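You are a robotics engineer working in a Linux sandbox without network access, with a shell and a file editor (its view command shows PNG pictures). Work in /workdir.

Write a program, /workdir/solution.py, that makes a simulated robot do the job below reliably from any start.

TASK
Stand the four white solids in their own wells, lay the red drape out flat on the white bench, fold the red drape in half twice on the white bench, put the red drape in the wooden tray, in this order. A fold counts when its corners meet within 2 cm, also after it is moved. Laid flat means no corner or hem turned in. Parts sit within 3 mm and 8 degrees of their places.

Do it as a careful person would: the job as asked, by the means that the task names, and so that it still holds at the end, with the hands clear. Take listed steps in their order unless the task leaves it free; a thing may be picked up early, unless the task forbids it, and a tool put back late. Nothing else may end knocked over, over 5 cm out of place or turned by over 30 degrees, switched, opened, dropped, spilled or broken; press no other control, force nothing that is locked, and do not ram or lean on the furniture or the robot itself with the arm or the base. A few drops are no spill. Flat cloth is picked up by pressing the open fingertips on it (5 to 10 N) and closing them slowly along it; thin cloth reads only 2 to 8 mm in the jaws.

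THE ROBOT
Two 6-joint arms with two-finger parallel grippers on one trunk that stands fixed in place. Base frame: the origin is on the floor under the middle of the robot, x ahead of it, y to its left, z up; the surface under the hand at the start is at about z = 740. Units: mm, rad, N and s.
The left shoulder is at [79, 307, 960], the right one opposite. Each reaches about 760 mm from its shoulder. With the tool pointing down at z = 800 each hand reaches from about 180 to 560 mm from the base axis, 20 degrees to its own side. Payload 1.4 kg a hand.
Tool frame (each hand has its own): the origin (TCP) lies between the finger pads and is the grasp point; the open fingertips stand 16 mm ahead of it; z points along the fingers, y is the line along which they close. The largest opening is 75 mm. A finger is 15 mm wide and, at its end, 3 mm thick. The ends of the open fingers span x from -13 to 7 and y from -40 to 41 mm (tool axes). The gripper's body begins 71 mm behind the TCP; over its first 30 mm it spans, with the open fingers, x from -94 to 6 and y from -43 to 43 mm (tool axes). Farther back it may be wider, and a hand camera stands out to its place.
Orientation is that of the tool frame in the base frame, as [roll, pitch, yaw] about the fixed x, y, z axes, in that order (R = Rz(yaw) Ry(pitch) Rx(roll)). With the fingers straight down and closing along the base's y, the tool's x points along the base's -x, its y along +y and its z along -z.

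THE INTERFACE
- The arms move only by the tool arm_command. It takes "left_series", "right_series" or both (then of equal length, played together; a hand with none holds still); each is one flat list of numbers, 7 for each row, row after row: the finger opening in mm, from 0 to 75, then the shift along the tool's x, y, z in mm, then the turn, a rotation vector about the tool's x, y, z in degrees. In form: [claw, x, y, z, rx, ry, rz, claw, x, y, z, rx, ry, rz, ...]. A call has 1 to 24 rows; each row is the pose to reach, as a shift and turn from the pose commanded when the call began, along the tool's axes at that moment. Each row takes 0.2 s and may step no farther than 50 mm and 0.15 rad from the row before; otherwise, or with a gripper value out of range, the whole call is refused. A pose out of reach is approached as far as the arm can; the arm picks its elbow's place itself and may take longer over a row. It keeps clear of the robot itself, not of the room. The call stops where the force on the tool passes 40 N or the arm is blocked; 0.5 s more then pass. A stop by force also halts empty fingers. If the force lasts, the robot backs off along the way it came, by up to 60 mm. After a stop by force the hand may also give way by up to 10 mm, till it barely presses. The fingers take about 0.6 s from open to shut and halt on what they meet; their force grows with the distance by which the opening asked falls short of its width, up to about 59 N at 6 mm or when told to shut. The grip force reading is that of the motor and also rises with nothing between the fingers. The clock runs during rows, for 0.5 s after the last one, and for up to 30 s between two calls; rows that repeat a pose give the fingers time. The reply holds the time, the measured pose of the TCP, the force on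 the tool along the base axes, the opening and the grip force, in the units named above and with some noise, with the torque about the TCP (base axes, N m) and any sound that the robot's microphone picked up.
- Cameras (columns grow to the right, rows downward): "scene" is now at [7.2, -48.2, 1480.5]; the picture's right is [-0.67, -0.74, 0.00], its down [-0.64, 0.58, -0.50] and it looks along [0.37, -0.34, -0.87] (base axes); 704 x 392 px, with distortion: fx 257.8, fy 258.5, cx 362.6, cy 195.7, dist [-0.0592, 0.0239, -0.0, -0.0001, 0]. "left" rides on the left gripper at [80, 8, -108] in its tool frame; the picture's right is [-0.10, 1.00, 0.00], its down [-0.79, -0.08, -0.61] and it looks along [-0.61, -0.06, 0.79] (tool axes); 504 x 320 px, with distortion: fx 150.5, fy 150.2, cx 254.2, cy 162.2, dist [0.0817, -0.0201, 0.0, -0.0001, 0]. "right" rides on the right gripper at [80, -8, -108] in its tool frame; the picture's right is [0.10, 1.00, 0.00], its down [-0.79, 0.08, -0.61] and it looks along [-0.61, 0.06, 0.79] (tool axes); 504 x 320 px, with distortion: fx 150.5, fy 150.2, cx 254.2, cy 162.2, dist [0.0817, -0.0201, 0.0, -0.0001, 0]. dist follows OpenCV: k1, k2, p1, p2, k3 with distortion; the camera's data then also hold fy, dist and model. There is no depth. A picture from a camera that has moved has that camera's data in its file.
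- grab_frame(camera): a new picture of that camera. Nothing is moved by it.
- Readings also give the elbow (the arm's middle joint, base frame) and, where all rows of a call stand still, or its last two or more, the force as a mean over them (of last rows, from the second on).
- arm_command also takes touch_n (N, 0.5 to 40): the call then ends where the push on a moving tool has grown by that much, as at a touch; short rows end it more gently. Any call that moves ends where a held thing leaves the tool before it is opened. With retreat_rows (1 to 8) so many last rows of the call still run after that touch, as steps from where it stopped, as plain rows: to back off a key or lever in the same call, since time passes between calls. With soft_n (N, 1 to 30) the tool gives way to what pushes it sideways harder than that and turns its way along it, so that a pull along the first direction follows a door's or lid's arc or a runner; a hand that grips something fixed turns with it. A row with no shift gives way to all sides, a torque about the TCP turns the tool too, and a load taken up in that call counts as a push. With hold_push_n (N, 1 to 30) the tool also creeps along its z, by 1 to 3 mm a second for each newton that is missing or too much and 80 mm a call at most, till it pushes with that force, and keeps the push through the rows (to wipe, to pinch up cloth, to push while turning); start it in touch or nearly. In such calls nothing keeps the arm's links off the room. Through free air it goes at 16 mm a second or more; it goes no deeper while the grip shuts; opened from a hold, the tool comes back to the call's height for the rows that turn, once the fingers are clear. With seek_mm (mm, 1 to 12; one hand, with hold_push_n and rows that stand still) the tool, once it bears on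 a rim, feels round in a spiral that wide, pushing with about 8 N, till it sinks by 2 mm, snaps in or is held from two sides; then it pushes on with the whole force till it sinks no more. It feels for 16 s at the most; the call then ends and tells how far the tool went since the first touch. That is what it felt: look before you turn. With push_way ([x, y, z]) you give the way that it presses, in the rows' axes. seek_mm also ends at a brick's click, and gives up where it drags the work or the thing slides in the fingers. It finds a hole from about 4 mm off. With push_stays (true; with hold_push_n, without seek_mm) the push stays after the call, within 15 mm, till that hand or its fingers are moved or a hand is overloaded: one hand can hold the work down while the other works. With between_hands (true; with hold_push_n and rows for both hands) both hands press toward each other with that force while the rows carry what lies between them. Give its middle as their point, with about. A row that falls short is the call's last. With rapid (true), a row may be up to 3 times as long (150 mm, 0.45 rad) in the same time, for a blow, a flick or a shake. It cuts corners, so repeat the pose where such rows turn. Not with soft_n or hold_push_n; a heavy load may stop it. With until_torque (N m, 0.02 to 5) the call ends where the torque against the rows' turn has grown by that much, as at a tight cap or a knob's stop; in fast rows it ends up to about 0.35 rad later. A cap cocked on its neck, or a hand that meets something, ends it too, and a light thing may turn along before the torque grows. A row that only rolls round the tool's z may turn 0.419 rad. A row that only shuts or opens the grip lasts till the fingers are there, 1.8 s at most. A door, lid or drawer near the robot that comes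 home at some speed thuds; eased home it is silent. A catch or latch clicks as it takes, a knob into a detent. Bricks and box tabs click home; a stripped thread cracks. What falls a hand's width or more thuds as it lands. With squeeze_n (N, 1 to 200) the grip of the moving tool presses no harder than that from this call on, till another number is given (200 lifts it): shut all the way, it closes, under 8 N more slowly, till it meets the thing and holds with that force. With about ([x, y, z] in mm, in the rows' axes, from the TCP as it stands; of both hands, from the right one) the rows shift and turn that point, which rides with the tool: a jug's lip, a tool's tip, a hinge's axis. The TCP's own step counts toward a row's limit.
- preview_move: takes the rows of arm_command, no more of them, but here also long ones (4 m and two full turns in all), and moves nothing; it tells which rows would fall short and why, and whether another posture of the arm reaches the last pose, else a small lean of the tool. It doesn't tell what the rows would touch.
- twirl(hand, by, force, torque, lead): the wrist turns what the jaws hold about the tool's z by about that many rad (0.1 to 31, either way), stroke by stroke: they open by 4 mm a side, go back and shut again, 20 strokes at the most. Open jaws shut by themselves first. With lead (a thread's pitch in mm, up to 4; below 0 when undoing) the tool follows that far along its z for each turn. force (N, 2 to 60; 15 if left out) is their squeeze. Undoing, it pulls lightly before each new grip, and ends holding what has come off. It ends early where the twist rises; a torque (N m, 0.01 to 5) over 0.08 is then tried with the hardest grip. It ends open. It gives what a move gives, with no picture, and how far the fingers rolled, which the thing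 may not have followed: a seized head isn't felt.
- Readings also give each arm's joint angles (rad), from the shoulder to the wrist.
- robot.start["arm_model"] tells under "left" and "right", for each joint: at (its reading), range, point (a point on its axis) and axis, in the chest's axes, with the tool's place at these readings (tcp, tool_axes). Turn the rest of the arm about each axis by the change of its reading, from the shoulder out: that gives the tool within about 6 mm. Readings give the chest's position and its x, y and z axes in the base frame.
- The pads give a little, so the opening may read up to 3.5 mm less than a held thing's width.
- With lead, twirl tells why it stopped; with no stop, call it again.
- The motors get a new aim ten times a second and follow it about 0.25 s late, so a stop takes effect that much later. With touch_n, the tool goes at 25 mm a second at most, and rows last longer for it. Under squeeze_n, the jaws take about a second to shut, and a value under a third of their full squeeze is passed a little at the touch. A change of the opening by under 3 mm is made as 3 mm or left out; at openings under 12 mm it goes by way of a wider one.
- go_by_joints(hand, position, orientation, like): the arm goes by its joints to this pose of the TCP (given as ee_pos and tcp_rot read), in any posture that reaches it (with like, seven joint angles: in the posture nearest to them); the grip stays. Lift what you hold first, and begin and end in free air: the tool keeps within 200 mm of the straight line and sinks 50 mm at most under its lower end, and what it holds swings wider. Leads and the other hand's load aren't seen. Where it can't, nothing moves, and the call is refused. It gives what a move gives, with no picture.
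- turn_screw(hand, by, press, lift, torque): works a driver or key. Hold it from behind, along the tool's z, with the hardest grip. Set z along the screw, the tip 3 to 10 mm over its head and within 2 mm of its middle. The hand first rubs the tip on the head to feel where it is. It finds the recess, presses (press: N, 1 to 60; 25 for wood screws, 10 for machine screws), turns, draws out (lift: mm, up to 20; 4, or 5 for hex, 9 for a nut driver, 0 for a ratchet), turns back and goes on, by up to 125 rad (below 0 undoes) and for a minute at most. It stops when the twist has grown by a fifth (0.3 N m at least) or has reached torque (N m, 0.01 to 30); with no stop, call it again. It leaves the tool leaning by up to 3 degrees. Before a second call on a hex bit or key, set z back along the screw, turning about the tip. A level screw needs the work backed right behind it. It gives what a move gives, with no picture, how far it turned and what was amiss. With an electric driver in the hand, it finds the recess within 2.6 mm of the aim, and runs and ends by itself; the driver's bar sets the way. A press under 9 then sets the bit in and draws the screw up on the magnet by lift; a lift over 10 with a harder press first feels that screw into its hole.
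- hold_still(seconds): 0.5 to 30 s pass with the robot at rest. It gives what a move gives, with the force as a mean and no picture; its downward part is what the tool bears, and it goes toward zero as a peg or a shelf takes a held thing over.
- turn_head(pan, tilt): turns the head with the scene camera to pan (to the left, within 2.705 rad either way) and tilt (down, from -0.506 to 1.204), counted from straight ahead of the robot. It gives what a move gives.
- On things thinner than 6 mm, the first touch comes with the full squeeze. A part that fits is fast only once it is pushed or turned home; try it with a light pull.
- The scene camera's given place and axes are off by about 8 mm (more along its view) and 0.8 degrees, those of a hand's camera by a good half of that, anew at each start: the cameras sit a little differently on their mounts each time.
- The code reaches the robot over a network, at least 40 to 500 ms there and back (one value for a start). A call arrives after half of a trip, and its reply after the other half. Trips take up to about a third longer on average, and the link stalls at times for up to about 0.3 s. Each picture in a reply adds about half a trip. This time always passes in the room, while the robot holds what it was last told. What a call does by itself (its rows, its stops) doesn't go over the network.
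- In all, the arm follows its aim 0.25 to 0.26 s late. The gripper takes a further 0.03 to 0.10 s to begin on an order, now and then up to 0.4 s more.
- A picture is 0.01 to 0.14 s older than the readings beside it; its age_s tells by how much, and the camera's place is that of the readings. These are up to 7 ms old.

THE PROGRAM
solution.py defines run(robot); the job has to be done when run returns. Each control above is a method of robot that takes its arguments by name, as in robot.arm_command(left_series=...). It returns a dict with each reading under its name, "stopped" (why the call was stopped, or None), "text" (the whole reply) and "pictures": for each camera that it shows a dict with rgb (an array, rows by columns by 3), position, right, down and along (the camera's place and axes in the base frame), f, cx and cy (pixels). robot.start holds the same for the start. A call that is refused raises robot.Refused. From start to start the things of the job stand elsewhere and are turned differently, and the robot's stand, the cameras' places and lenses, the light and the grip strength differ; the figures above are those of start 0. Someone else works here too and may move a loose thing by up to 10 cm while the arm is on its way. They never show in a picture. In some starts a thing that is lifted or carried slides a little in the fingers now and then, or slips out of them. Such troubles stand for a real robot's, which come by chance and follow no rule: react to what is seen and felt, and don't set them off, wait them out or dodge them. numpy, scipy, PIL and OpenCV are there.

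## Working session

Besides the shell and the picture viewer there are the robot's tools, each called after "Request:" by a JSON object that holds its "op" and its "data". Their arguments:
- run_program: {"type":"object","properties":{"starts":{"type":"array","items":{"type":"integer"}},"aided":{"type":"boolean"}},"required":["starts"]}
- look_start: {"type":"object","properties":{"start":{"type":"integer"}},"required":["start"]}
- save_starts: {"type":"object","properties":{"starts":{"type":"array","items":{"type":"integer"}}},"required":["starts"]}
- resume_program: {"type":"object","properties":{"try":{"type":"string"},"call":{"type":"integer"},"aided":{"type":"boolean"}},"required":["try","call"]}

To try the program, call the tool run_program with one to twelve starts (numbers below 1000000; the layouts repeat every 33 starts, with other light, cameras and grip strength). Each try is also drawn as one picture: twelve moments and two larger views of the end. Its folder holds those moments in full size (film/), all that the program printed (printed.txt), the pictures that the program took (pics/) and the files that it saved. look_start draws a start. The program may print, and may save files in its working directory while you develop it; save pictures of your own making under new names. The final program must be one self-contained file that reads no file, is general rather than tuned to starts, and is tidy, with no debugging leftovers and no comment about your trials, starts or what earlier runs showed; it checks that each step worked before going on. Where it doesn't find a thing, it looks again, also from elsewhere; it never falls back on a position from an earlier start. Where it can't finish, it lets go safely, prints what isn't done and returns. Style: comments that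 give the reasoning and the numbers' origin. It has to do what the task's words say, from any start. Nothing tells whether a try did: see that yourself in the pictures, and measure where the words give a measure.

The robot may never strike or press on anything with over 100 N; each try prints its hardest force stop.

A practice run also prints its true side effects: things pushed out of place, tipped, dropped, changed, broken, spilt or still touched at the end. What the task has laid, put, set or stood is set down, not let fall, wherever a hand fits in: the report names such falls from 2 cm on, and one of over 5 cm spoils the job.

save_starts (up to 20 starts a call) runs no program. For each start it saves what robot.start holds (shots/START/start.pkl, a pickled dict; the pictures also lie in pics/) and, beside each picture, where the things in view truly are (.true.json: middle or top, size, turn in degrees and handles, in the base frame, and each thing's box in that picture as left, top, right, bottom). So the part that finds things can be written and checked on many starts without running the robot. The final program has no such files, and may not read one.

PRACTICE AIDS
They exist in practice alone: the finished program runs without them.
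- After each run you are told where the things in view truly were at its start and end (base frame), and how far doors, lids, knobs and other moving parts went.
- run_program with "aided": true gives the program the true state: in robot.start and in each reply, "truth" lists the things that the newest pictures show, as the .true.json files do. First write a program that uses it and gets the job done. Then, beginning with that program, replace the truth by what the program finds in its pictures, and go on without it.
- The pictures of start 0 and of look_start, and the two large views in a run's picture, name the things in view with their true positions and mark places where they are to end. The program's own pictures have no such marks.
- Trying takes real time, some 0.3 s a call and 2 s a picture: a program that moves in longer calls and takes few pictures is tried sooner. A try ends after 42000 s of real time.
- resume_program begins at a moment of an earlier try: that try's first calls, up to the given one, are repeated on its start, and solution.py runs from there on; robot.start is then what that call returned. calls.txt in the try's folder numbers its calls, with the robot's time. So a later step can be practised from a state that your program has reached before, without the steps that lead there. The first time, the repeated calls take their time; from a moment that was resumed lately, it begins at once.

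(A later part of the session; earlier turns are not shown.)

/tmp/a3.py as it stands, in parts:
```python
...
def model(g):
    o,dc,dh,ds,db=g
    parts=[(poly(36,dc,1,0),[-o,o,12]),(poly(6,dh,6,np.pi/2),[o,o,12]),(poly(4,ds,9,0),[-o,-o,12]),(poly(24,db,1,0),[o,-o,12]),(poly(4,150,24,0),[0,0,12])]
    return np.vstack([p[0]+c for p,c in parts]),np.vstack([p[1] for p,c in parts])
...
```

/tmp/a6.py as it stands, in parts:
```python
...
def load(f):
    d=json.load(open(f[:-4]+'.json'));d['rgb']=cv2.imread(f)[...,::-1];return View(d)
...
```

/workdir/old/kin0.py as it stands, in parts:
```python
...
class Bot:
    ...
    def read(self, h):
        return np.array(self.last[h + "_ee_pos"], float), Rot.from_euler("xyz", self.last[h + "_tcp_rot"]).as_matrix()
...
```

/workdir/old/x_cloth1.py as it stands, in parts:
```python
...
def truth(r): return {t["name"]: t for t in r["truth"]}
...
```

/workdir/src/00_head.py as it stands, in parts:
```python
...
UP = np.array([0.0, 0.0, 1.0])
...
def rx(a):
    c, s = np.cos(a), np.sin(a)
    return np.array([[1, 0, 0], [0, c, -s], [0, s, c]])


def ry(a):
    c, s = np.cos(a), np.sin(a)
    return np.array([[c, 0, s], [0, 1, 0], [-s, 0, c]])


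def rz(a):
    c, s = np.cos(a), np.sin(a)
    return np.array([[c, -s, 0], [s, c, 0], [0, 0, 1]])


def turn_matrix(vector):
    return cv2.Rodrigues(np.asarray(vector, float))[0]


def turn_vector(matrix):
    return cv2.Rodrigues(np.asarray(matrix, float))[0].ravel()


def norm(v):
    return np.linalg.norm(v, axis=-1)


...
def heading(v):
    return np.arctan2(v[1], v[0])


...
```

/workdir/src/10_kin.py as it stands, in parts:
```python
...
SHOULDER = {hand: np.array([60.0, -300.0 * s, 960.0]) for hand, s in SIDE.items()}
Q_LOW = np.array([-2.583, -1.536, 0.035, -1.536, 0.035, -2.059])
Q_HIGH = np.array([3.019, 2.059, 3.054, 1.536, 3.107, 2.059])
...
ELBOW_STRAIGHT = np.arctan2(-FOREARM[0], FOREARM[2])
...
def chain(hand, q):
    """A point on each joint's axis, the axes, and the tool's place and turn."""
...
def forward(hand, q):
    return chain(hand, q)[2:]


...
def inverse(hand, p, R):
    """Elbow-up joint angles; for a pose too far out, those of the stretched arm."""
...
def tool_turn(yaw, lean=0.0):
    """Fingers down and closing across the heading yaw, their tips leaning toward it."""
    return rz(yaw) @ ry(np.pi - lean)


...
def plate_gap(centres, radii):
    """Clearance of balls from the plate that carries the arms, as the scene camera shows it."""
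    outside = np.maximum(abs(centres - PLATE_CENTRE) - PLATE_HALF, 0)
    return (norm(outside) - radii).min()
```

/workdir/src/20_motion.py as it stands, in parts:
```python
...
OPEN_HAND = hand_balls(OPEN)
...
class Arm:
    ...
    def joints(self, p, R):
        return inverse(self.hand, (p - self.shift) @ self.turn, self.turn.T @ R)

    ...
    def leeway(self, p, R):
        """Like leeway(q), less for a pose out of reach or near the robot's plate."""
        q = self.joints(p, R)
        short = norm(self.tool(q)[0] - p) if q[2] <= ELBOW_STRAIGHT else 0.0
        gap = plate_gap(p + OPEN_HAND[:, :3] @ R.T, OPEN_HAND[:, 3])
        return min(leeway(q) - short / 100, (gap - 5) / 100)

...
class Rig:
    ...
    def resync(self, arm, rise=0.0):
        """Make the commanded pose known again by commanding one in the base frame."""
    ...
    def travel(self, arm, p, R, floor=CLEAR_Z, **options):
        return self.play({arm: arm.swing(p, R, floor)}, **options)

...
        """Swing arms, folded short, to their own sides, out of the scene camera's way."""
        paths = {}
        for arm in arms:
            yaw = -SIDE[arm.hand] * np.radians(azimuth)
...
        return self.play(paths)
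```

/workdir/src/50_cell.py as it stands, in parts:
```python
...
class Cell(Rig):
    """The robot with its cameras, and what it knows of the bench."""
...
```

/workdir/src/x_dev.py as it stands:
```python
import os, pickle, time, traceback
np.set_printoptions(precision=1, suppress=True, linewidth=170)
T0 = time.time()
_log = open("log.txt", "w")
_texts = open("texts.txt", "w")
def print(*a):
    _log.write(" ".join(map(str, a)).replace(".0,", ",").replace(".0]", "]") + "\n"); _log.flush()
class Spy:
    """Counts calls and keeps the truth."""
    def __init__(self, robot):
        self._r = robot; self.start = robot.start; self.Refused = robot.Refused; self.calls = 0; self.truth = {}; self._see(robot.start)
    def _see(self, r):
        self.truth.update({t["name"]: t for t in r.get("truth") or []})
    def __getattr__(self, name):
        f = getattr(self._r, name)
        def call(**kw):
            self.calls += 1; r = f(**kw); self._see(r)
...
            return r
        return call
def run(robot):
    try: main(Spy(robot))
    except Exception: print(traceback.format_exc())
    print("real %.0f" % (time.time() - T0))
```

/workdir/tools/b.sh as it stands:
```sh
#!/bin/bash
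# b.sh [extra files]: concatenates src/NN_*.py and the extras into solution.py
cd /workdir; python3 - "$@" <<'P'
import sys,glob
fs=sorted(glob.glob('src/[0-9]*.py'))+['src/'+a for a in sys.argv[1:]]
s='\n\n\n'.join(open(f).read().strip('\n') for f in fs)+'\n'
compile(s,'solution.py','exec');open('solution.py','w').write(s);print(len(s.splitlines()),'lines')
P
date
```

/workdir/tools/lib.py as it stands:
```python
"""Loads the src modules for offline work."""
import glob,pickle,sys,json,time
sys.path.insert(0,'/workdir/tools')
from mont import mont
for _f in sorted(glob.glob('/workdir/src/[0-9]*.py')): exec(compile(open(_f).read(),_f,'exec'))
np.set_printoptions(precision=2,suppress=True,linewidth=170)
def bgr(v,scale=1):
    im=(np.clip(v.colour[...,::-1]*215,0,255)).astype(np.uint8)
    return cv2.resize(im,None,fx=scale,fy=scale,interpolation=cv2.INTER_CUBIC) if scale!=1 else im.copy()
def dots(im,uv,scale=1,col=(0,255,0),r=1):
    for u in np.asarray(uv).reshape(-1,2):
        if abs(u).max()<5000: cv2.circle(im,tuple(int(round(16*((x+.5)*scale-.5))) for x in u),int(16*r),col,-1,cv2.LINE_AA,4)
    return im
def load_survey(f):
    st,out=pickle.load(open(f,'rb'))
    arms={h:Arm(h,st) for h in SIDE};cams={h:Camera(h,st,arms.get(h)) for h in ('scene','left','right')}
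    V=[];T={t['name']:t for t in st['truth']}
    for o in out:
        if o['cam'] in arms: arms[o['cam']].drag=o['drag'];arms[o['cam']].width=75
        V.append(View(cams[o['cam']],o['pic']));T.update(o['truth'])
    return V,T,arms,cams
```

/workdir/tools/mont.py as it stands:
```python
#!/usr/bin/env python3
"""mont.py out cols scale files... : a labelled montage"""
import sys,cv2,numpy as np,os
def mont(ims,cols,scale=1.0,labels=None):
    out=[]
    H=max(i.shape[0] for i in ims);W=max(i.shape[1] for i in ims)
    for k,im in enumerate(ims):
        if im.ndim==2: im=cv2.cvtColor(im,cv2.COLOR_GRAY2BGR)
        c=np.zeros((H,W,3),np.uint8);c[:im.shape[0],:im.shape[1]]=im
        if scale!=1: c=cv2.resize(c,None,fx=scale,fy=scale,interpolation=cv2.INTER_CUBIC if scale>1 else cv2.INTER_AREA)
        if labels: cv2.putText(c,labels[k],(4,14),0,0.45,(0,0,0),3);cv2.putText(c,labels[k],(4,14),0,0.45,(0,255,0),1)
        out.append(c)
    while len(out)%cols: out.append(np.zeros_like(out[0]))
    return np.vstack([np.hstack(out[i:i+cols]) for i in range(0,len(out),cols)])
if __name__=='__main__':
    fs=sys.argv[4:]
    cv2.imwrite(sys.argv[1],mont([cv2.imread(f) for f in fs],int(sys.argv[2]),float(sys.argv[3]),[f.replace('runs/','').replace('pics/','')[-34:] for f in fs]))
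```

```bash
cd /workdir; tail -n 50 runs/017_*/log.txt | cut -c1-1500
```

```text
{'stopped': None, 'text': "t: 128.3\nleft_ee_pos: [213.2, -86.6, 834.7]\nleft_tcp_rot: [-2.241, 0.365, 2.58]\nleft_contact_force: [0.9, 0.7, 2.8]\nleft_wrist_torque: [0.05, 0.05, -0.12]\nleft_width: 0.0\nleft_gripper_force: 41.4\nleft_joint angles: [0.888, 0.492, 0, 2.159, -0.182, 0.834, 0.417]\nleft_elbow: [151, 188, 1193]\nleft hand out of reach, approached as far as the arm can: row 1 (row 1: the arm would meet the robot's body; short by 5.0 mm and 0.0 rad)\nright_ee_pos: [-36.2, -479.5, 980.6]\nright_tcp_rot: [3.138, -0.012, 1.072]\nright_contact_force: [0.5, -1.8, 0.7]\nright_wrist_torque: [-0.01, 0.05, 0.04]\nright_width: 75.0\nright_gripper_force: 0.1\nright_joint angles: [-2.066, -0.082, 0, 1.904, 1.332, 1.567, 0.003]\nright_elbow: [61.1, -298, 1223]\nleft joints allow a turn about the tool's z of: [2.094, -1.571]\nchest position: [-0.1, -0.1, 959.8]\nchest axes: [[1, 0, 0], [0, 1, 0], [0, 0, 1]]\nhead pan, tilt: [-0.688, 1.201]"}
real 75
```

```bash
cd /workdir
cat > src/x_run.py <<'E'
def main(robot):
    c = Cell(robot); c.park(c.arms); a = c.left; rng = np.random.default_rng(int(os.getcwd().split("start")[-1])); out = []
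    c.travel(a, np.array([330., 200, 930]), tool_turn(-.3)); c.resync(a); p0, R0 = a.told
    while len(out) < 350:
        kind = len(out) % 2
        p = rng.uniform([130, -300, 760], [330, 620, 1000]) if kind else rng.uniform([250, -300, 760], [750, 700, 1150])
        az = heading(p - a.shoulder); R = rz(az) @ ry(-rng.uniform(-.2, 1.3)) @ rx(rng.uniform(-.5, .5)) @ tool_turn(rng.uniform(-2.2, 2.2))
        if not -.08 < a.leeway(p, R) < (.35 if kind else .08) or (kind and leeway(a.joints(p, R)) < .1): continue
        try: r = robot.preview_move(left_series=[75., *map(float, R0.T @ (p - p0)), *map(float, np.degrees(turn_vector(R0.T @ R)))])
        except robot.Refused as e: print(e); continue
        out.append((p, R, r["text"]))
    pickle.dump((p0, R0, out), open("prev.pkl", "wb"))
E
tools/b.sh x_dev.py x_run.py
```

```text
1057 lines
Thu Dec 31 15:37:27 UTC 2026
```

Request:
{"op": "run_program", "data": {"starts": [21], "aided": true}}

```text
start 21: the program ran to its end; ended at 89 s after 354 calls; force stops 0; side effects: none; picture: runs/018_start21/film.png
truly, at the start (base frame, mm): wooden holder middle [526.0, 472.0, 752.0], turned -5.0 degrees; white cube middle [250.0, 425.0, 770.0], turned -76.0 degrees; white cylinder middle [328.0, 444.0, 783.0], turned -76.0 degrees; white six-sided prism middle [300.0, 514.0, 779.0], turned -121.0 degrees; white ball middle [230.0, 506.0, 774.0], turned -76.0 degrees; red drape middle [376.0, 95.0, 760.0], its own corners [[393.0, 128.0, 741.0], [284.0, 193.0, 741.0], [386.0, 21.0, 741.0], [491.0, 45.0, 741.0]], 23% lying open; white bench top [496.0, 140.0, 740.0], turned 90.0 degrees; drape tray top [385.0, -135.0, 745.0], turned -86.0 degrees; parts board middle [279.0, 475.0, 747.0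], turned -76.0 degrees; wooden tray middle [385.0, -135.0, 754.0], turned -86.0 degrees
truly, at the end (base frame, mm): wooden holder middle [526.0, 472.0, 752.0], turned -5.0 degrees; white cube middle [250.0, 425.0, 770.0], turned -76.0 degrees; white cylinder middle [328.0, 444.0, 783.0], turned -76.0 degrees; white six-sided prism middle [300.0, 514.0, 779.0], turned -121.0 degrees; white ball middle [230.0, 506.0, 774.0], turned -76.0 degrees; red drape middle [376.0, 95.0, 760.0], its own corners [[393.0, 128.0, 741.0], [284.0, 193.0, 741.0], [386.0, 21.0, 741.0], [491.0, 45.0, 741.0]], 23% lying open; white bench top [496.0, 140.0, 740.0], turned 90.0 degrees; drape tray top [385.0, -135.0, 745.0], turned -86.0 degrees; parts board middle [279.0, 475.0, 747.0], turned -76.0 degrees; wooden tray middle [385.0, -135.0, 754.0], turned -86.0 degrees
```

```bash
cd /workdir; tail -n 5 runs/018_*/log.txt | cut -c1-500; cat > /tmp/p1.py <<'E'
exec(open('/workdir/tools/lib.py').read())
import re,collections
p0,R0,out=pickle.load(open('runs/018_start21/prev.pkl','rb'))
C=collections.defaultdict(list)
for p,R,t in out:
    q=inverse('left',p,R);w=turn_vector(R0.T@R)
    g=min(plate_gap(p0+s*(p-p0)+OPEN_HAND[:,:3]@(R0@turn_matrix(s*w)).T,OPEN_HAND[:,3]) for s in np.linspace(0,1,12))
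    C[re.sub(r'-?[\d.]+','#',t)[:170]].append((min((q-Q_LOW).min(),(Q_HIGH-q).min()),q[2]-ELBOW_STRAIGHT,abs(q[4]-1.57),g))
for k,v in C.items(): print(len(v),k,'\n',np.percentile(v,[0,10,50,90,100],axis=0).T.round(2).tolist())
E
python3 /tmp/p1.py
```

```text
real 69
289 every row is in reach 
 [[-0.05, 0.01, 0.24, 0.68, 1.13], [0.0, 0.29, 1.63, 2.56, 2.86], [0.0, 0.05, 0.29, 0.57, 0.99], [-18.65, 7.78, 67.61, 154.59, 154.59]]
21 left hand would fall short: row # (row #: the arm would meet the robot's body; short by # mm and # rad; no clear posture reaches the last pose from here; it does with the 
 [[-0.05, 0.01, 0.36, 0.93, 0.95], [0.99, 1.78, 2.32, 2.75, 2.81], [0.05, 0.11, 0.42, 0.68, 0.87], [-26.0, -20.63, -0.9, 21.41, 56.03]]
26 left hand would fall short: row # (row #: joint # at its end (# is at the shoulder); short by # mm and # rad; no clear posture reaches the last pose from here; it does wi 
 [[-0.08, -0.07, -0.05, -0.03, -0.01], [0.1, 0.72, 1.34, 2.52, 2.87], [0.02, 0.07, 0.3, 0.64, 0.74], [5.14, 55.29, 154.59, 154.59, 154.59]]
4 left hand would fall short: row # (row #: the arm would meet the robot's body; short by # mm and # rad; no clear posture reaches the last pose from here) 
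 [[0.11, 0.11, 0.17, 0.27, 0.29], [2.32, 2.32, 2.36, 2.4, 2.41], [0.2, 0.29, 0.6, 0.77, 0.81], [-13.75, -8.18, 8.42, 14.24, 15.18]]
6 left hand would fall short: row # (row #: joint # at its end (# is at the shoulder); short by # mm and # rad; another posture of the arm reaches the last pose) 
 [[0.02, 0.03, 0.21, 0.29, 0.3], [1.47, 1.52, 1.94, 2.56, 2.67], [0.12, 0.13, 0.33, 0.46, 0.53], [3.63, 21.35, 68.72, 146.02, 154.59]]
2 left hand would fall short: row # (row #: the arm would meet the robot's body; short by # mm and # rad; another posture of the arm reaches the last pose) 
 [[0.28, 0.31, 0.42, 0.53, 0.56], [2.25, 2.28, 2.39, 2.51, 2.54], [0.32, 0.38, 0.64, 0.89, 0.95], [0.22, 3.55, 16.88, 30.22, 33.55]]
2 left hand would fall short: row # (row #: joint # at its end (# is at the shoulder); short by # mm and # rad; no clear posture reaches the last pose from here) 
 [[-0.07, -0.07, -0.07, -0.07, -0.06], [0.8, 0.83, 0.93, 1.03, 1.06], [0.18, 0.19, 0.22, 0.25, 0.26], [154.59, 154.59, 154.59, 154.59, 154.59]]
```

```bash
cd /workdir && cat > /tmp/p1.py <<'E'
exec(open('/workdir/tools/lib.py').read())
import re
p0,R0,out=pickle.load(open('runs/018_start21/prev.pkl','rb'))
rows=[]
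for p,R,t in out:
    if 'joint' in t: continue
    q=inverse('left',p,R);J=chain('left',q)[0];c=p+OPEN_HAND[:,:3]@R.T;r=OPEN_HAND[:,3]
    gs=[plate_gap(c[i:i+1],r[i]) for i in range(len(r))];g=min(gs)
    gw=plate_gap(J[3:5],45);C=np.vstack([c,J[3:5]]);Rr=np.r_[r,45,45]
    gb=min((norm(C-s)-Rr).min() for s in np.r_[np.linspace(J[0]-50*UP,J[0],3),np.linspace(J[1],J[2],8)[:6],np.linspace(SHOULDER['right']-50*UP,SHOULDER['right']+250*UP,8)])
    bad='body' in t
    if bad or g<0 or gw<20 or gb<50: rows.append((bad,int(g),int(np.argmin(gs)),int(gw),int(gb),re.findall(r'short by ([\d.]+)',t)))
print(' '.join(str(r).replace(' ','').replace('False','ok').replace('True','BAD').replace(',[]','') for r in sorted(rows)))
print([ (round(inverse('left',p,R)[2]-ELBOW_STRAIGHT,2),round(norm(forward('left',inverse('left',p,R))[0]-p)),t[:8]) for p,R,t in out if inverse('left',p,R)[2]-ELBOW_STRAIGHT<.15])
E
python3 /tmp/p1.py
```

```text
(ok,-2,17,99,191) (ok,-2,17,117,105) (ok,-2,17,117,113) (ok,-1,10,16,95) (ok,0,6,93,162) (ok,0,12,34,27) (ok,0,17,82,112) (ok,5,12,7,118) (ok,8,18,1,102) (ok,10,18,-18,146) (ok,11,6,103,31) (ok,11,18,-2,162) (ok,14,17,53,40) (ok,19,18,0,80) (ok,27,18,18,144) (ok,30,4,142,43) (ok,38,18,23,36) (ok,40,17,59,27) (ok,40,18,4,72) (ok,42,0,162,41) (ok,42,11,78,38) (ok,42,17,119,40) (ok,42,18,19,179) (ok,47,1,189,41) (ok,50,6,135,49) (ok,50,18,9,42) (ok,54,10,61,48) (ok,54,18,-13,86) (ok,60,18,47,48) (ok,100,18,18,93) (BAD,-2,17,60,181,['48.0']) (BAD,-2,17,97,134,['17.0']) (BAD,-1,12,50,148,['7.0']) (BAD,0,10,53,149,['19.0']) (BAD,0,13,-29,137,['89.0']) (BAD,0,15,19,63,['42.0']) (BAD,0,18,0,120,['20.0']) (BAD,1,17,18,51,['10.0']) (BAD,1,17,42,134,['49.0']) (BAD,2,12,13,182,['77.0']) (BAD,3,17,47,175,['60.0']) (BAD,4,3,105,0,['42.0']) (BAD,7,10,57,13,['7.0'])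 (BAD,7,17,109,99,['228.0']) (BAD,8,11,69,14,['9.0']) (BAD,9,17,79,139,['6.0']) (BAD,10,0,106,7,['43.0']) (BAD,12,1,137,4,['39.0']) (BAD,12,16,21,196,['90.0']) (BAD,16,1,139,1,['42.0']) (BAD,16,16,18,172,['37.0']) (BAD,18,16,15,180,['84.0']) (BAD,25,16,39,79,['68.0']) (BAD,33,6,98,39,['95.0']) (BAD,42,2,128,29,['4.0']) (BAD,56,18,-19,77,['4.0']) (BAD,96,18,5,129,['38.0'])
[(np.float64(0.1), 0, 'left han'), (np.float64(0.13), 0, 'every ro'), (np.float64(0.14), 0, 'every ro'), (np.float64(0.11), 0, 'every ro'), (np.float64(0.08), 0, 'every ro'), (np.float64(0.0), 0, 'every ro'), (np.float64(0.09), 0, 'every ro'), (np.float64(0.14), 0, 'every ro'), (np.float64(0.08), 0, 'every ro'), (np.float64(0.08), 0, 'every ro'), (np.float64(0.05), 0, 'every ro')]
```

```bash
cd /workdir && wc -l src/*.py && cat src/00_head.py src/10_kin.py
```

```text
   64 src/00_head.py
   87 src/10_kin.py
  207 src/20_motion.py
  141 src/30_view.py
  154 src/35_body.py
  117 src/40_calib.py
  120 src/45_find_solids.py
  113 src/50_cell.py
   24 src/x_dev.py
   12 src/x_run.py
 1039 total
"""Seat four solids in their wells, then spread, fold and stow a drape."""
import copy
import itertools

import cv2
import numpy as np
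from scipy.optimize import least_squares
from scipy.spatial.transform import Rotation

BENCH_Z = 740.0
UP = np.array([0.0, 0.0, 1.0])


class Failed(Exception):
    """A step could not be done; the text says why."""


def rx(a):
    c, s = np.cos(a), np.sin(a)
    return np.array([[1, 0, 0], [0, c, -s], [0, s, c]])


def ry(a):
    c, s = np.cos(a), np.sin(a)
    return np.array([[c, 0, s], [0, 1, 0], [-s, 0, c]])


def rz(a):
    c, s = np.cos(a), np.sin(a)
    return np.array([[c, -s, 0], [s, c, 0], [0, 0, 1]])


def turn_matrix(vector):
    return cv2.Rodrigues(np.asarray(vector, float))[0]


def turn_vector(matrix):
    return cv2.Rodrigues(np.asarray(matrix, float))[0].ravel()


def norm(v):
    return np.linalg.norm(v, axis=-1)


def unit(v):
    v = np.asarray(v, float)
    return v / np.maximum(norm(v), 1e-9)[..., None]


def heading(v):
    return np.arctan2(v[1], v[0])


def level(angle):
    """The level unit vector with that heading."""
    return np.array([np.cos(angle), np.sin(angle), 0.0])


def wrap(angle, period=2 * np.pi):
    return (angle + period / 2) % period - period / 2


def at_height(p, z):
    return np.array([p[0], p[1], z], float)
# ---------------------------------------------------------------- kinematics
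# Link lengths and ranges are those of robot.start["arm_model"] with every
# joint turned back to zero; its fixed third joint is left out.

SIDE = {"left": -1.0, "right": 1.0}
SHOULDER = {hand: np.array([60.0, -300.0 * s, 960.0]) for hand, s in SIDE.items()}
Q_LOW = np.array([-2.583, -1.536, 0.035, -1.536, 0.035, -2.059])
Q_HIGH = np.array([3.019, 2.059, 3.054, 1.536, 3.107, 2.059])
SHOULDER_OUT, UPPER_ARM, WRIST = 20.0, 264.0, 74.0
FOREARM = np.array([-60.0, 0.0, 245.0])
HAND = np.array([44.0, 0.0, 166.3])
ELBOW_STRAIGHT = np.arctan2(-FOREARM[0], FOREARM[2])
TIP = 16.0  # the fingertips stand this far ahead of the TCP
PLATE_CENTRE, PLATE_HALF = np.array([35.0, 0.0, 883.0]), np.array([115.0, 410.0, 12.0])


def chain(hand, q):
    """A point on each joint's axis, the axes, and the tool's place and turn."""
    s = SIDE[hand]
    R = rz(s * q[0])
    across = R[:, 1]
    shoulder = SHOULDER[hand] + SHOULDER_OUT * R[:, 0]
    R = R @ ry(q[1])
    elbow = shoulder + UPPER_ARM * R[:, 2]
    R = R @ ry(q[2])
    wrist = elbow + R @ FOREARM
    R = R @ ry(q[3])
    knuckle, swing = wrist + WRIST * R[:, 2], s * R[:, 0]
    R = R @ rx(s * (q[4] - np.pi / 2)) @ rz(s * q[5])
    points = np.array([SHOULDER[hand], shoulder, elbow, wrist, knuckle, knuckle])
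    axes = np.array([s * UP, across, across, across, swing, s * R[:, 2]])
    return points, axes, knuckle + R @ HAND, R


def forward(hand, q):
    return chain(hand, q)[2:]


def jacobian(hand, q, point=None):
    """How a point of the tool (rows 0-2) and its turn (rows 3-5) follow the joints."""
    points, axes, p, _ = chain(hand, q)
    return np.vstack([np.cross(axes, (p if point is None else point) - points).T, axes.T])


def inverse(hand, p, R):
    """Elbow-up joint angles; for a pose too far out, those of the stretched arm."""
    s = SIDE[hand]
    w = p - R @ HAND - SHOULDER[hand]
    azimuth = heading(w)
    M = rz(-azimuth) @ R
    swing = np.arccos(np.clip(s * M[1, 2], -1, 1))
    pitch = np.arctan2(M[0, 2], M[2, 2]) % (2 * np.pi)
    roll = s * heading(((ry(pitch) @ rx(s * (swing - np.pi / 2))).T @ M)[:, 0])
    out = np.hypot(w[0], w[1]) - SHOULDER_OUT - WRIST * np.sin(pitch)
    up = w[2] - WRIST * np.cos(pitch)
    fore = np.hypot(FOREARM[0], FOREARM[2])
    cosine = (out ** 2 + up ** 2 - UPPER_ARM ** 2 - fore ** 2) / (2 * UPPER_ARM * fore)
    bend = np.arccos(np.clip(cosine, -1, 1))
    lift = np.arctan2(out, up) - np.arctan2(fore * np.sin(bend), UPPER_ARM + fore * np.cos(bend))
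    elbow = bend + ELBOW_STRAIGHT
    return np.array([s * azimuth, lift, elbow, pitch - lift - elbow, swing, roll])


def leeway(q):
    """Radians left to the nearest joint stop, stretched elbow or wrist singularity."""
    return min((q - Q_LOW).min(), (Q_HIGH - q).min(),
               0.5 * (q[2] - ELBOW_STRAIGHT - 0.15), 1.25 - abs(q[4] - np.pi / 2))


def tool_turn(yaw, lean=0.0):
    """Fingers down and closing across the heading yaw, their tips leaning toward it."""
    return rz(yaw) @ ry(np.pi - lean)


def hand_balls(claw):
    """Balls (x, y, z, radius in the tool frame) that cover fingers, body and camera."""
    finger = [(2, 1, 11, 4), (-1, 2, 2, 6), (-5, 3, -10, 10), (-12, 6, -25, 16),
              (-20, 9, -45, 24), (-25, 12, -70, 26)]
    balls = [(x, s * (claw / 2 + y), z, r) for x, y, z, r in finger for s in (-1, 1)]
    balls += [(x, y, -94, 27) for x in (-70, -20) for y in (-20, 20)]
    return np.array(balls + [(40, 0, -128, 14), (88, 0, -118, 26), (-44, 0, -150, 40)], float)


def plate_gap(centres, radii):
    """Clearance of balls from the plate that carries the arms, as the scene camera shows it."""
    outside = np.maximum(abs(centres - PLATE_CENTRE) - PLATE_HALF, 0)
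    return (norm(outside) - radii).min()
```

```bash
cd /workdir && cat src/20_motion.py src/x_dev.py tools/b.sh
```

```text
# -------------------------------------------------------------------- motion

# The joints are springs (N m per rad) with dry friction: each comes to rest
# short of its aim by DEAD_BAND, half the width of its hysteresis loop.
STIFFNESS = np.array([80.0, 80.0, 80.0, 10.0, 10.0, 10.0])
DEAD_BAND = np.radians([0.33, 1.15, 0.9, 0.65, 0.5, 0.5])
# Behind the motor, each link trails by the play of its gear.
GEAR_PLAY = np.radians([0.14, 0.08, 0.04, 0.04, 0.07, 0.08])
ROW_MM, ROW_RAD, CALL_ROWS = 48.0, 0.145, 24  # just inside arm_command's limits
OPEN = 75.0
OPEN_HAND = hand_balls(OPEN)
CLEAR_Z = BENCH_Z + 115  # a hand above this passes over everything on the bench


class Arm:
    """One arm: what it was told, what it reads, and how its readings err."""

    def __init__(self, hand, reading):
        self.hand, self.shoulder = hand, SHOULDER[hand]
        self.ahead = inverse(hand, self.shoulder + [300, 0, -100], tool_turn(0))
        self.set_error(np.zeros(12))
        self.drag = np.zeros(6)  # the way that each joint last moved, -1 to 1
        self.update(reading)
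        self.told = self.read    # the pose that the next rows count from
        self.aim = self.q        # the true joint angles that are aimed at
        self.push = np.zeros(3)  # the force that the tool is asked to exert
        self.claw = OPEN

    def set_error(self, error):
        """Six joint offsets, then a shift and a turn of the whole arm.

        The shift is counted at a tool ahead of the shoulder, where it is least.
        """
        self.error, self.offset, self.turn = error, error[:6], turn_matrix(error[9:])
        read, true = (forward(self.hand, self.ahead + d)[0] for d in (0, self.offset))
        self.shift = read + error[6:9] - self.turn @ true

    def tool(self, q):
        """The true pose of the tool at true joint angles."""
        p, R = forward(self.hand, q)
        return self.turn @ p + self.shift, self.turn @ R

    def joints(self, p, R):
        return inverse(self.hand, (p - self.shift) @ self.turn, self.turn.T @ R)

    def update(self, reading):
        turn = Rotation.from_euler("xyz", reading[self.hand + "_tcp_rot"]).as_matrix()
        self.read = (np.array(reading[self.hand + "_ee_pos"], float), turn)
        self.width = float(reading[self.hand + "_width"])
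        self.force = np.array(reading[self.hand + "_contact_force"], float)

    @property
    def q(self):
        return inverse(self.hand, *self.read) + self.offset - GEAR_PLAY * self.drag

    @property
    def pose(self):
        return self.tool(self.q)

    @property
    def goal(self):
        return self.tool(self.aim)

    def leeway(self, p, R):
        """Like leeway(q), less for a pose out of reach or near the robot's plate."""
        q = self.joints(p, R)
        short = norm(self.tool(q)[0] - p) if q[2] <= ELBOW_STRAIGHT else 0.0
        gap = plate_gap(p + OPEN_HAND[:, :3] @ R.T, OPEN_HAND[:, 3])
        return min(leeway(q) - short / 100, (gap - 5) / 100)

    def line(self, p, R=None, step=30.0, rows=1, start=None):
        """Joint rows that take the tool along a straight line."""
        p0, R0 = start or self.goal
        turn = turn_vector(R0.T @ (R0 if R is None else R))
        n = int(np.ceil(max(rows, norm(p - p0) / step, norm(turn) * 280 / step)))
        return [self.joints(p0 + t * (p - p0), R0 @ turn_matrix(t * turn))
                for t in np.arange(1, n + 1) / n]

    def swing(self, p, R, floor=CLEAR_Z, step=40.0):
        """Joint rows to a pose: by the joints, lifted wherever the hand would dip under floor."""
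        def lifted(q):
            place, turn = self.tool(q)
            centres = place + OPEN_HAND[:, :3] @ turn.T
            rise = max(0.0, floor - (centres[:, 2] - OPEN_HAND[:, 3]).min())
            while plate_gap(centres + rise * UP, OPEN_HAND[:, 3]) < 10:
                rise += 10
            return self.joints(place + rise * UP, turn)

        end = self.joints(p, R)
        knots = np.array([self.aim, *map(lifted, np.linspace(self.aim, end, 25)), end])
        poses = [self.tool(q) for q in knots]
        way = np.cumsum([0] + [max(norm(b[0] - a[0]), 300 * norm(turn_vector(a[1].T @ b[1])), 1e-3)
                               for a, b in zip(poses, poses[1:])])
        stops = np.linspace(0, way[-1], int(np.ceil(way[-1] / step)) + 1)[1:]
        return list(np.array([np.interp(stops, way, k) for k in knots.T]).T)

    def order(self, q, push):
        """The pose to command so that the joints come to q and the tool exerts push."""
        self.drag = np.clip(self.drag + (q - self.aim) / 0.002, -1, 1)
        self.aim, self.push = q, push
        points, _, p, _ = chain(self.hand, q)
        band = DEAD_BAND.copy()
        # The shoulder's friction grows with its load, so with the wrist's reach.
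        band[1] *= 0.35 + 0.65 * norm((points[3] - points[1])[:2]) / 380
        spring = jacobian(self.hand, q)[:3].T @ push / 1000 / STIFFNESS
        told = q - self.offset + self.drag * (band + GEAR_PLAY) + spring
        told[2] = max(told[2], ELBOW_STRAIGHT + 0.1)
        return forward(self.hand, np.clip(told, Q_LOW + 0.02, Q_HIGH - 0.02))


class Rig:
    """The robot with its two arms."""

    def __init__(self, robot):
        self.robot = robot
        self.left, self.right = self.arms = [Arm(hand, robot.start) for hand in SIDE]
        self.reply = robot.start

    def note(self, reply):
        self.reply = reply
        for arm in self.arms:
            arm.update(reply)

    def wait(self, seconds):
        self.note(self.robot.hold_still(seconds=seconds))

    def play(self, paths, claw=None, push=(0, 0, 0), rest=2, **options):
        """Run joint rows ({arm: rows}) while the opening and the push ramp to new values.

        The wrists need two rows of rest to catch up. False if a call was stopped.
        """
        n = max(len(path) for path in paths.values())
        tracks = {}
        for arm, path in paths.items():
            claw0, push0 = arm.claw, arm.push
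            claw1 = claw0 if claw is None else claw
            knots = np.array([arm.aim] + list(path))
            tracks[arm] = [(*arm.told, claw0)]
            for t in np.arange(1, n + 1) / n:
                q = np.array([np.interp(t, np.linspace(0, 1, len(knots)), k) for k in knots.T])
                pose = arm.order(q, push0 + t * (np.asarray(push) - push0))
                tracks[arm].append((*pose, claw0 + t * (claw1 - claw0)))
        rows = {arm: [] for arm in tracks}
        for i in range(n):
            steps = {arm: (t[i + 1][0] - t[i][0], turn_vector(t[i][1].T @ t[i + 1][1]))
                     for arm, t in tracks.items()}
            parts = max(1, *(int(np.ceil(max(norm(shift) / ROW_MM, norm(turn) / ROW_RAD)))
                             for shift, turn in steps.values()))
            for arm, (shift, turn) in steps.items():
                p, R, _ = tracks[arm][i]
                rows[arm] += [(p + t * shift, R @ turn_matrix(t * turn), tracks[arm][i + 1][2])
                              for t in np.arange(1, parts + 1) / parts]
        for series in rows.values():
            series += series[-1:] * rest
        for first in range(0, len(series), CALL_ROWS):
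            if not self.send({a: r[first:first + CALL_ROWS] for a, r in rows.items()}, options):
                return False
        return True

    def send(self, rows, options):
        series = {}
        for arm, poses in rows.items():
            p0, R0 = arm.told
            series[arm.hand + "_series"] = [
                float(x) for p, R, claw in poses
                for x in (claw, *(R0.T @ (p - p0)), *np.degrees(turn_vector(R0.T @ R)))]
        self.note(self.robot.arm_command(**series, **options))
        stopped = self.reply["stopped"]
        for arm, poses in rows.items():
            arm.told, arm.claw = poses[-1][:2], poses[-1][2]
        if stopped:
            print("A move was stopped:", stopped)
            for arm in rows:
                self.resync(arm)
        return not stopped

    def resync(self, arm, rise=0.0):
        """Make the commanded pose known again by commanding one in the base frame."""
        p, R = arm.read
        p = p + rise * UP
        try:
            self.note(self.robot.go_by_joints(
                hand=arm.hand, position=p.tolist(),
                orientation=Rotation.from_matrix(R).as_euler("xyz").tolist(),
                like=list(self.reply[arm.hand + "_joint angles"])))
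        except self.robot.Refused as refusal:
            print("The commanded pose is taken from the reading:", refusal)
        arm.told, arm.aim = (p, R), inverse(arm.hand, p, R) + arm.offset
        arm.drag, arm.push = np.zeros(6), np.zeros(3)

    def move(self, arm, p, R=None, step=30.0, **options):
        return self.play({arm: arm.line(p, R, step)}, **options)

    def stay(self, arms, rows, **options):
        """Rows in which only the opening or the push changes."""
        return self.play({arm: [arm.aim] * rows for arm in arms}, **options)

    def travel(self, arm, p, R, floor=CLEAR_Z, **options):
        return self.play({arm: arm.swing(p, R, floor)}, **options)

    def park(self, arms, azimuth=118.0):
        """Swing arms, folded short, to their own sides, out of the scene camera's way."""
        paths = {}
        for arm in arms:
            yaw = -SIDE[arm.hand] * np.radians(azimuth)
            paths[arm] = arm.swing(arm.shoulder + 210 * level(yaw) + 20 * UP, tool_turn(yaw))
        return self.play(paths)
import os, pickle, time, traceback
np.set_printoptions(precision=1, suppress=True, linewidth=170)
T0 = time.time()
_log = open("log.txt", "w")
_texts = open("texts.txt", "w")
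def print(*a):
    _log.write(" ".join(map(str, a)).replace(".0,", ",").replace(".0]", "]") + "\n"); _log.flush()
class Spy:
    """Counts calls and keeps the truth."""
    def __init__(self, robot):
        self._r = robot; self.start = robot.start; self.Refused = robot.Refused; self.calls = 0; self.truth = {}; self._see(robot.start)
    def _see(self, r):
        self.truth.update({t["name"]: t for t in r.get("truth") or []})
    def __getattr__(self, name):
        f = getattr(self._r, name)
        def call(**kw):
            self.calls += 1; r = f(**kw); self._see(r)
            _texts.write("%d %s %r\n" % (self.calls, name, {k: v for k, v in r.items() if k in ("text", "stopped")})); _texts.flush()
            return r
        return call
def run(robot):
    try: main(Spy(robot))
    except Exception: print(traceback.format_exc())
    print("real %.0f" % (time.time() - T0))
#!/bin/bash
# b.sh [extra files]: concatenates src/NN_*.py and the extras into solution.py
cd /workdir; python3 - "$@" <<'P'
import sys,glob
fs=sorted(glob.glob('src/[0-9]*.py'))+['src/'+a for a in sys.argv[1:]]
s='\n\n\n'.join(open(f).read().strip('\n') for f in fs)+'\n'
compile(s,'solution.py','exec');open('solution.py','w').write(s);print(len(s.splitlines()),'lines')
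P
date
```

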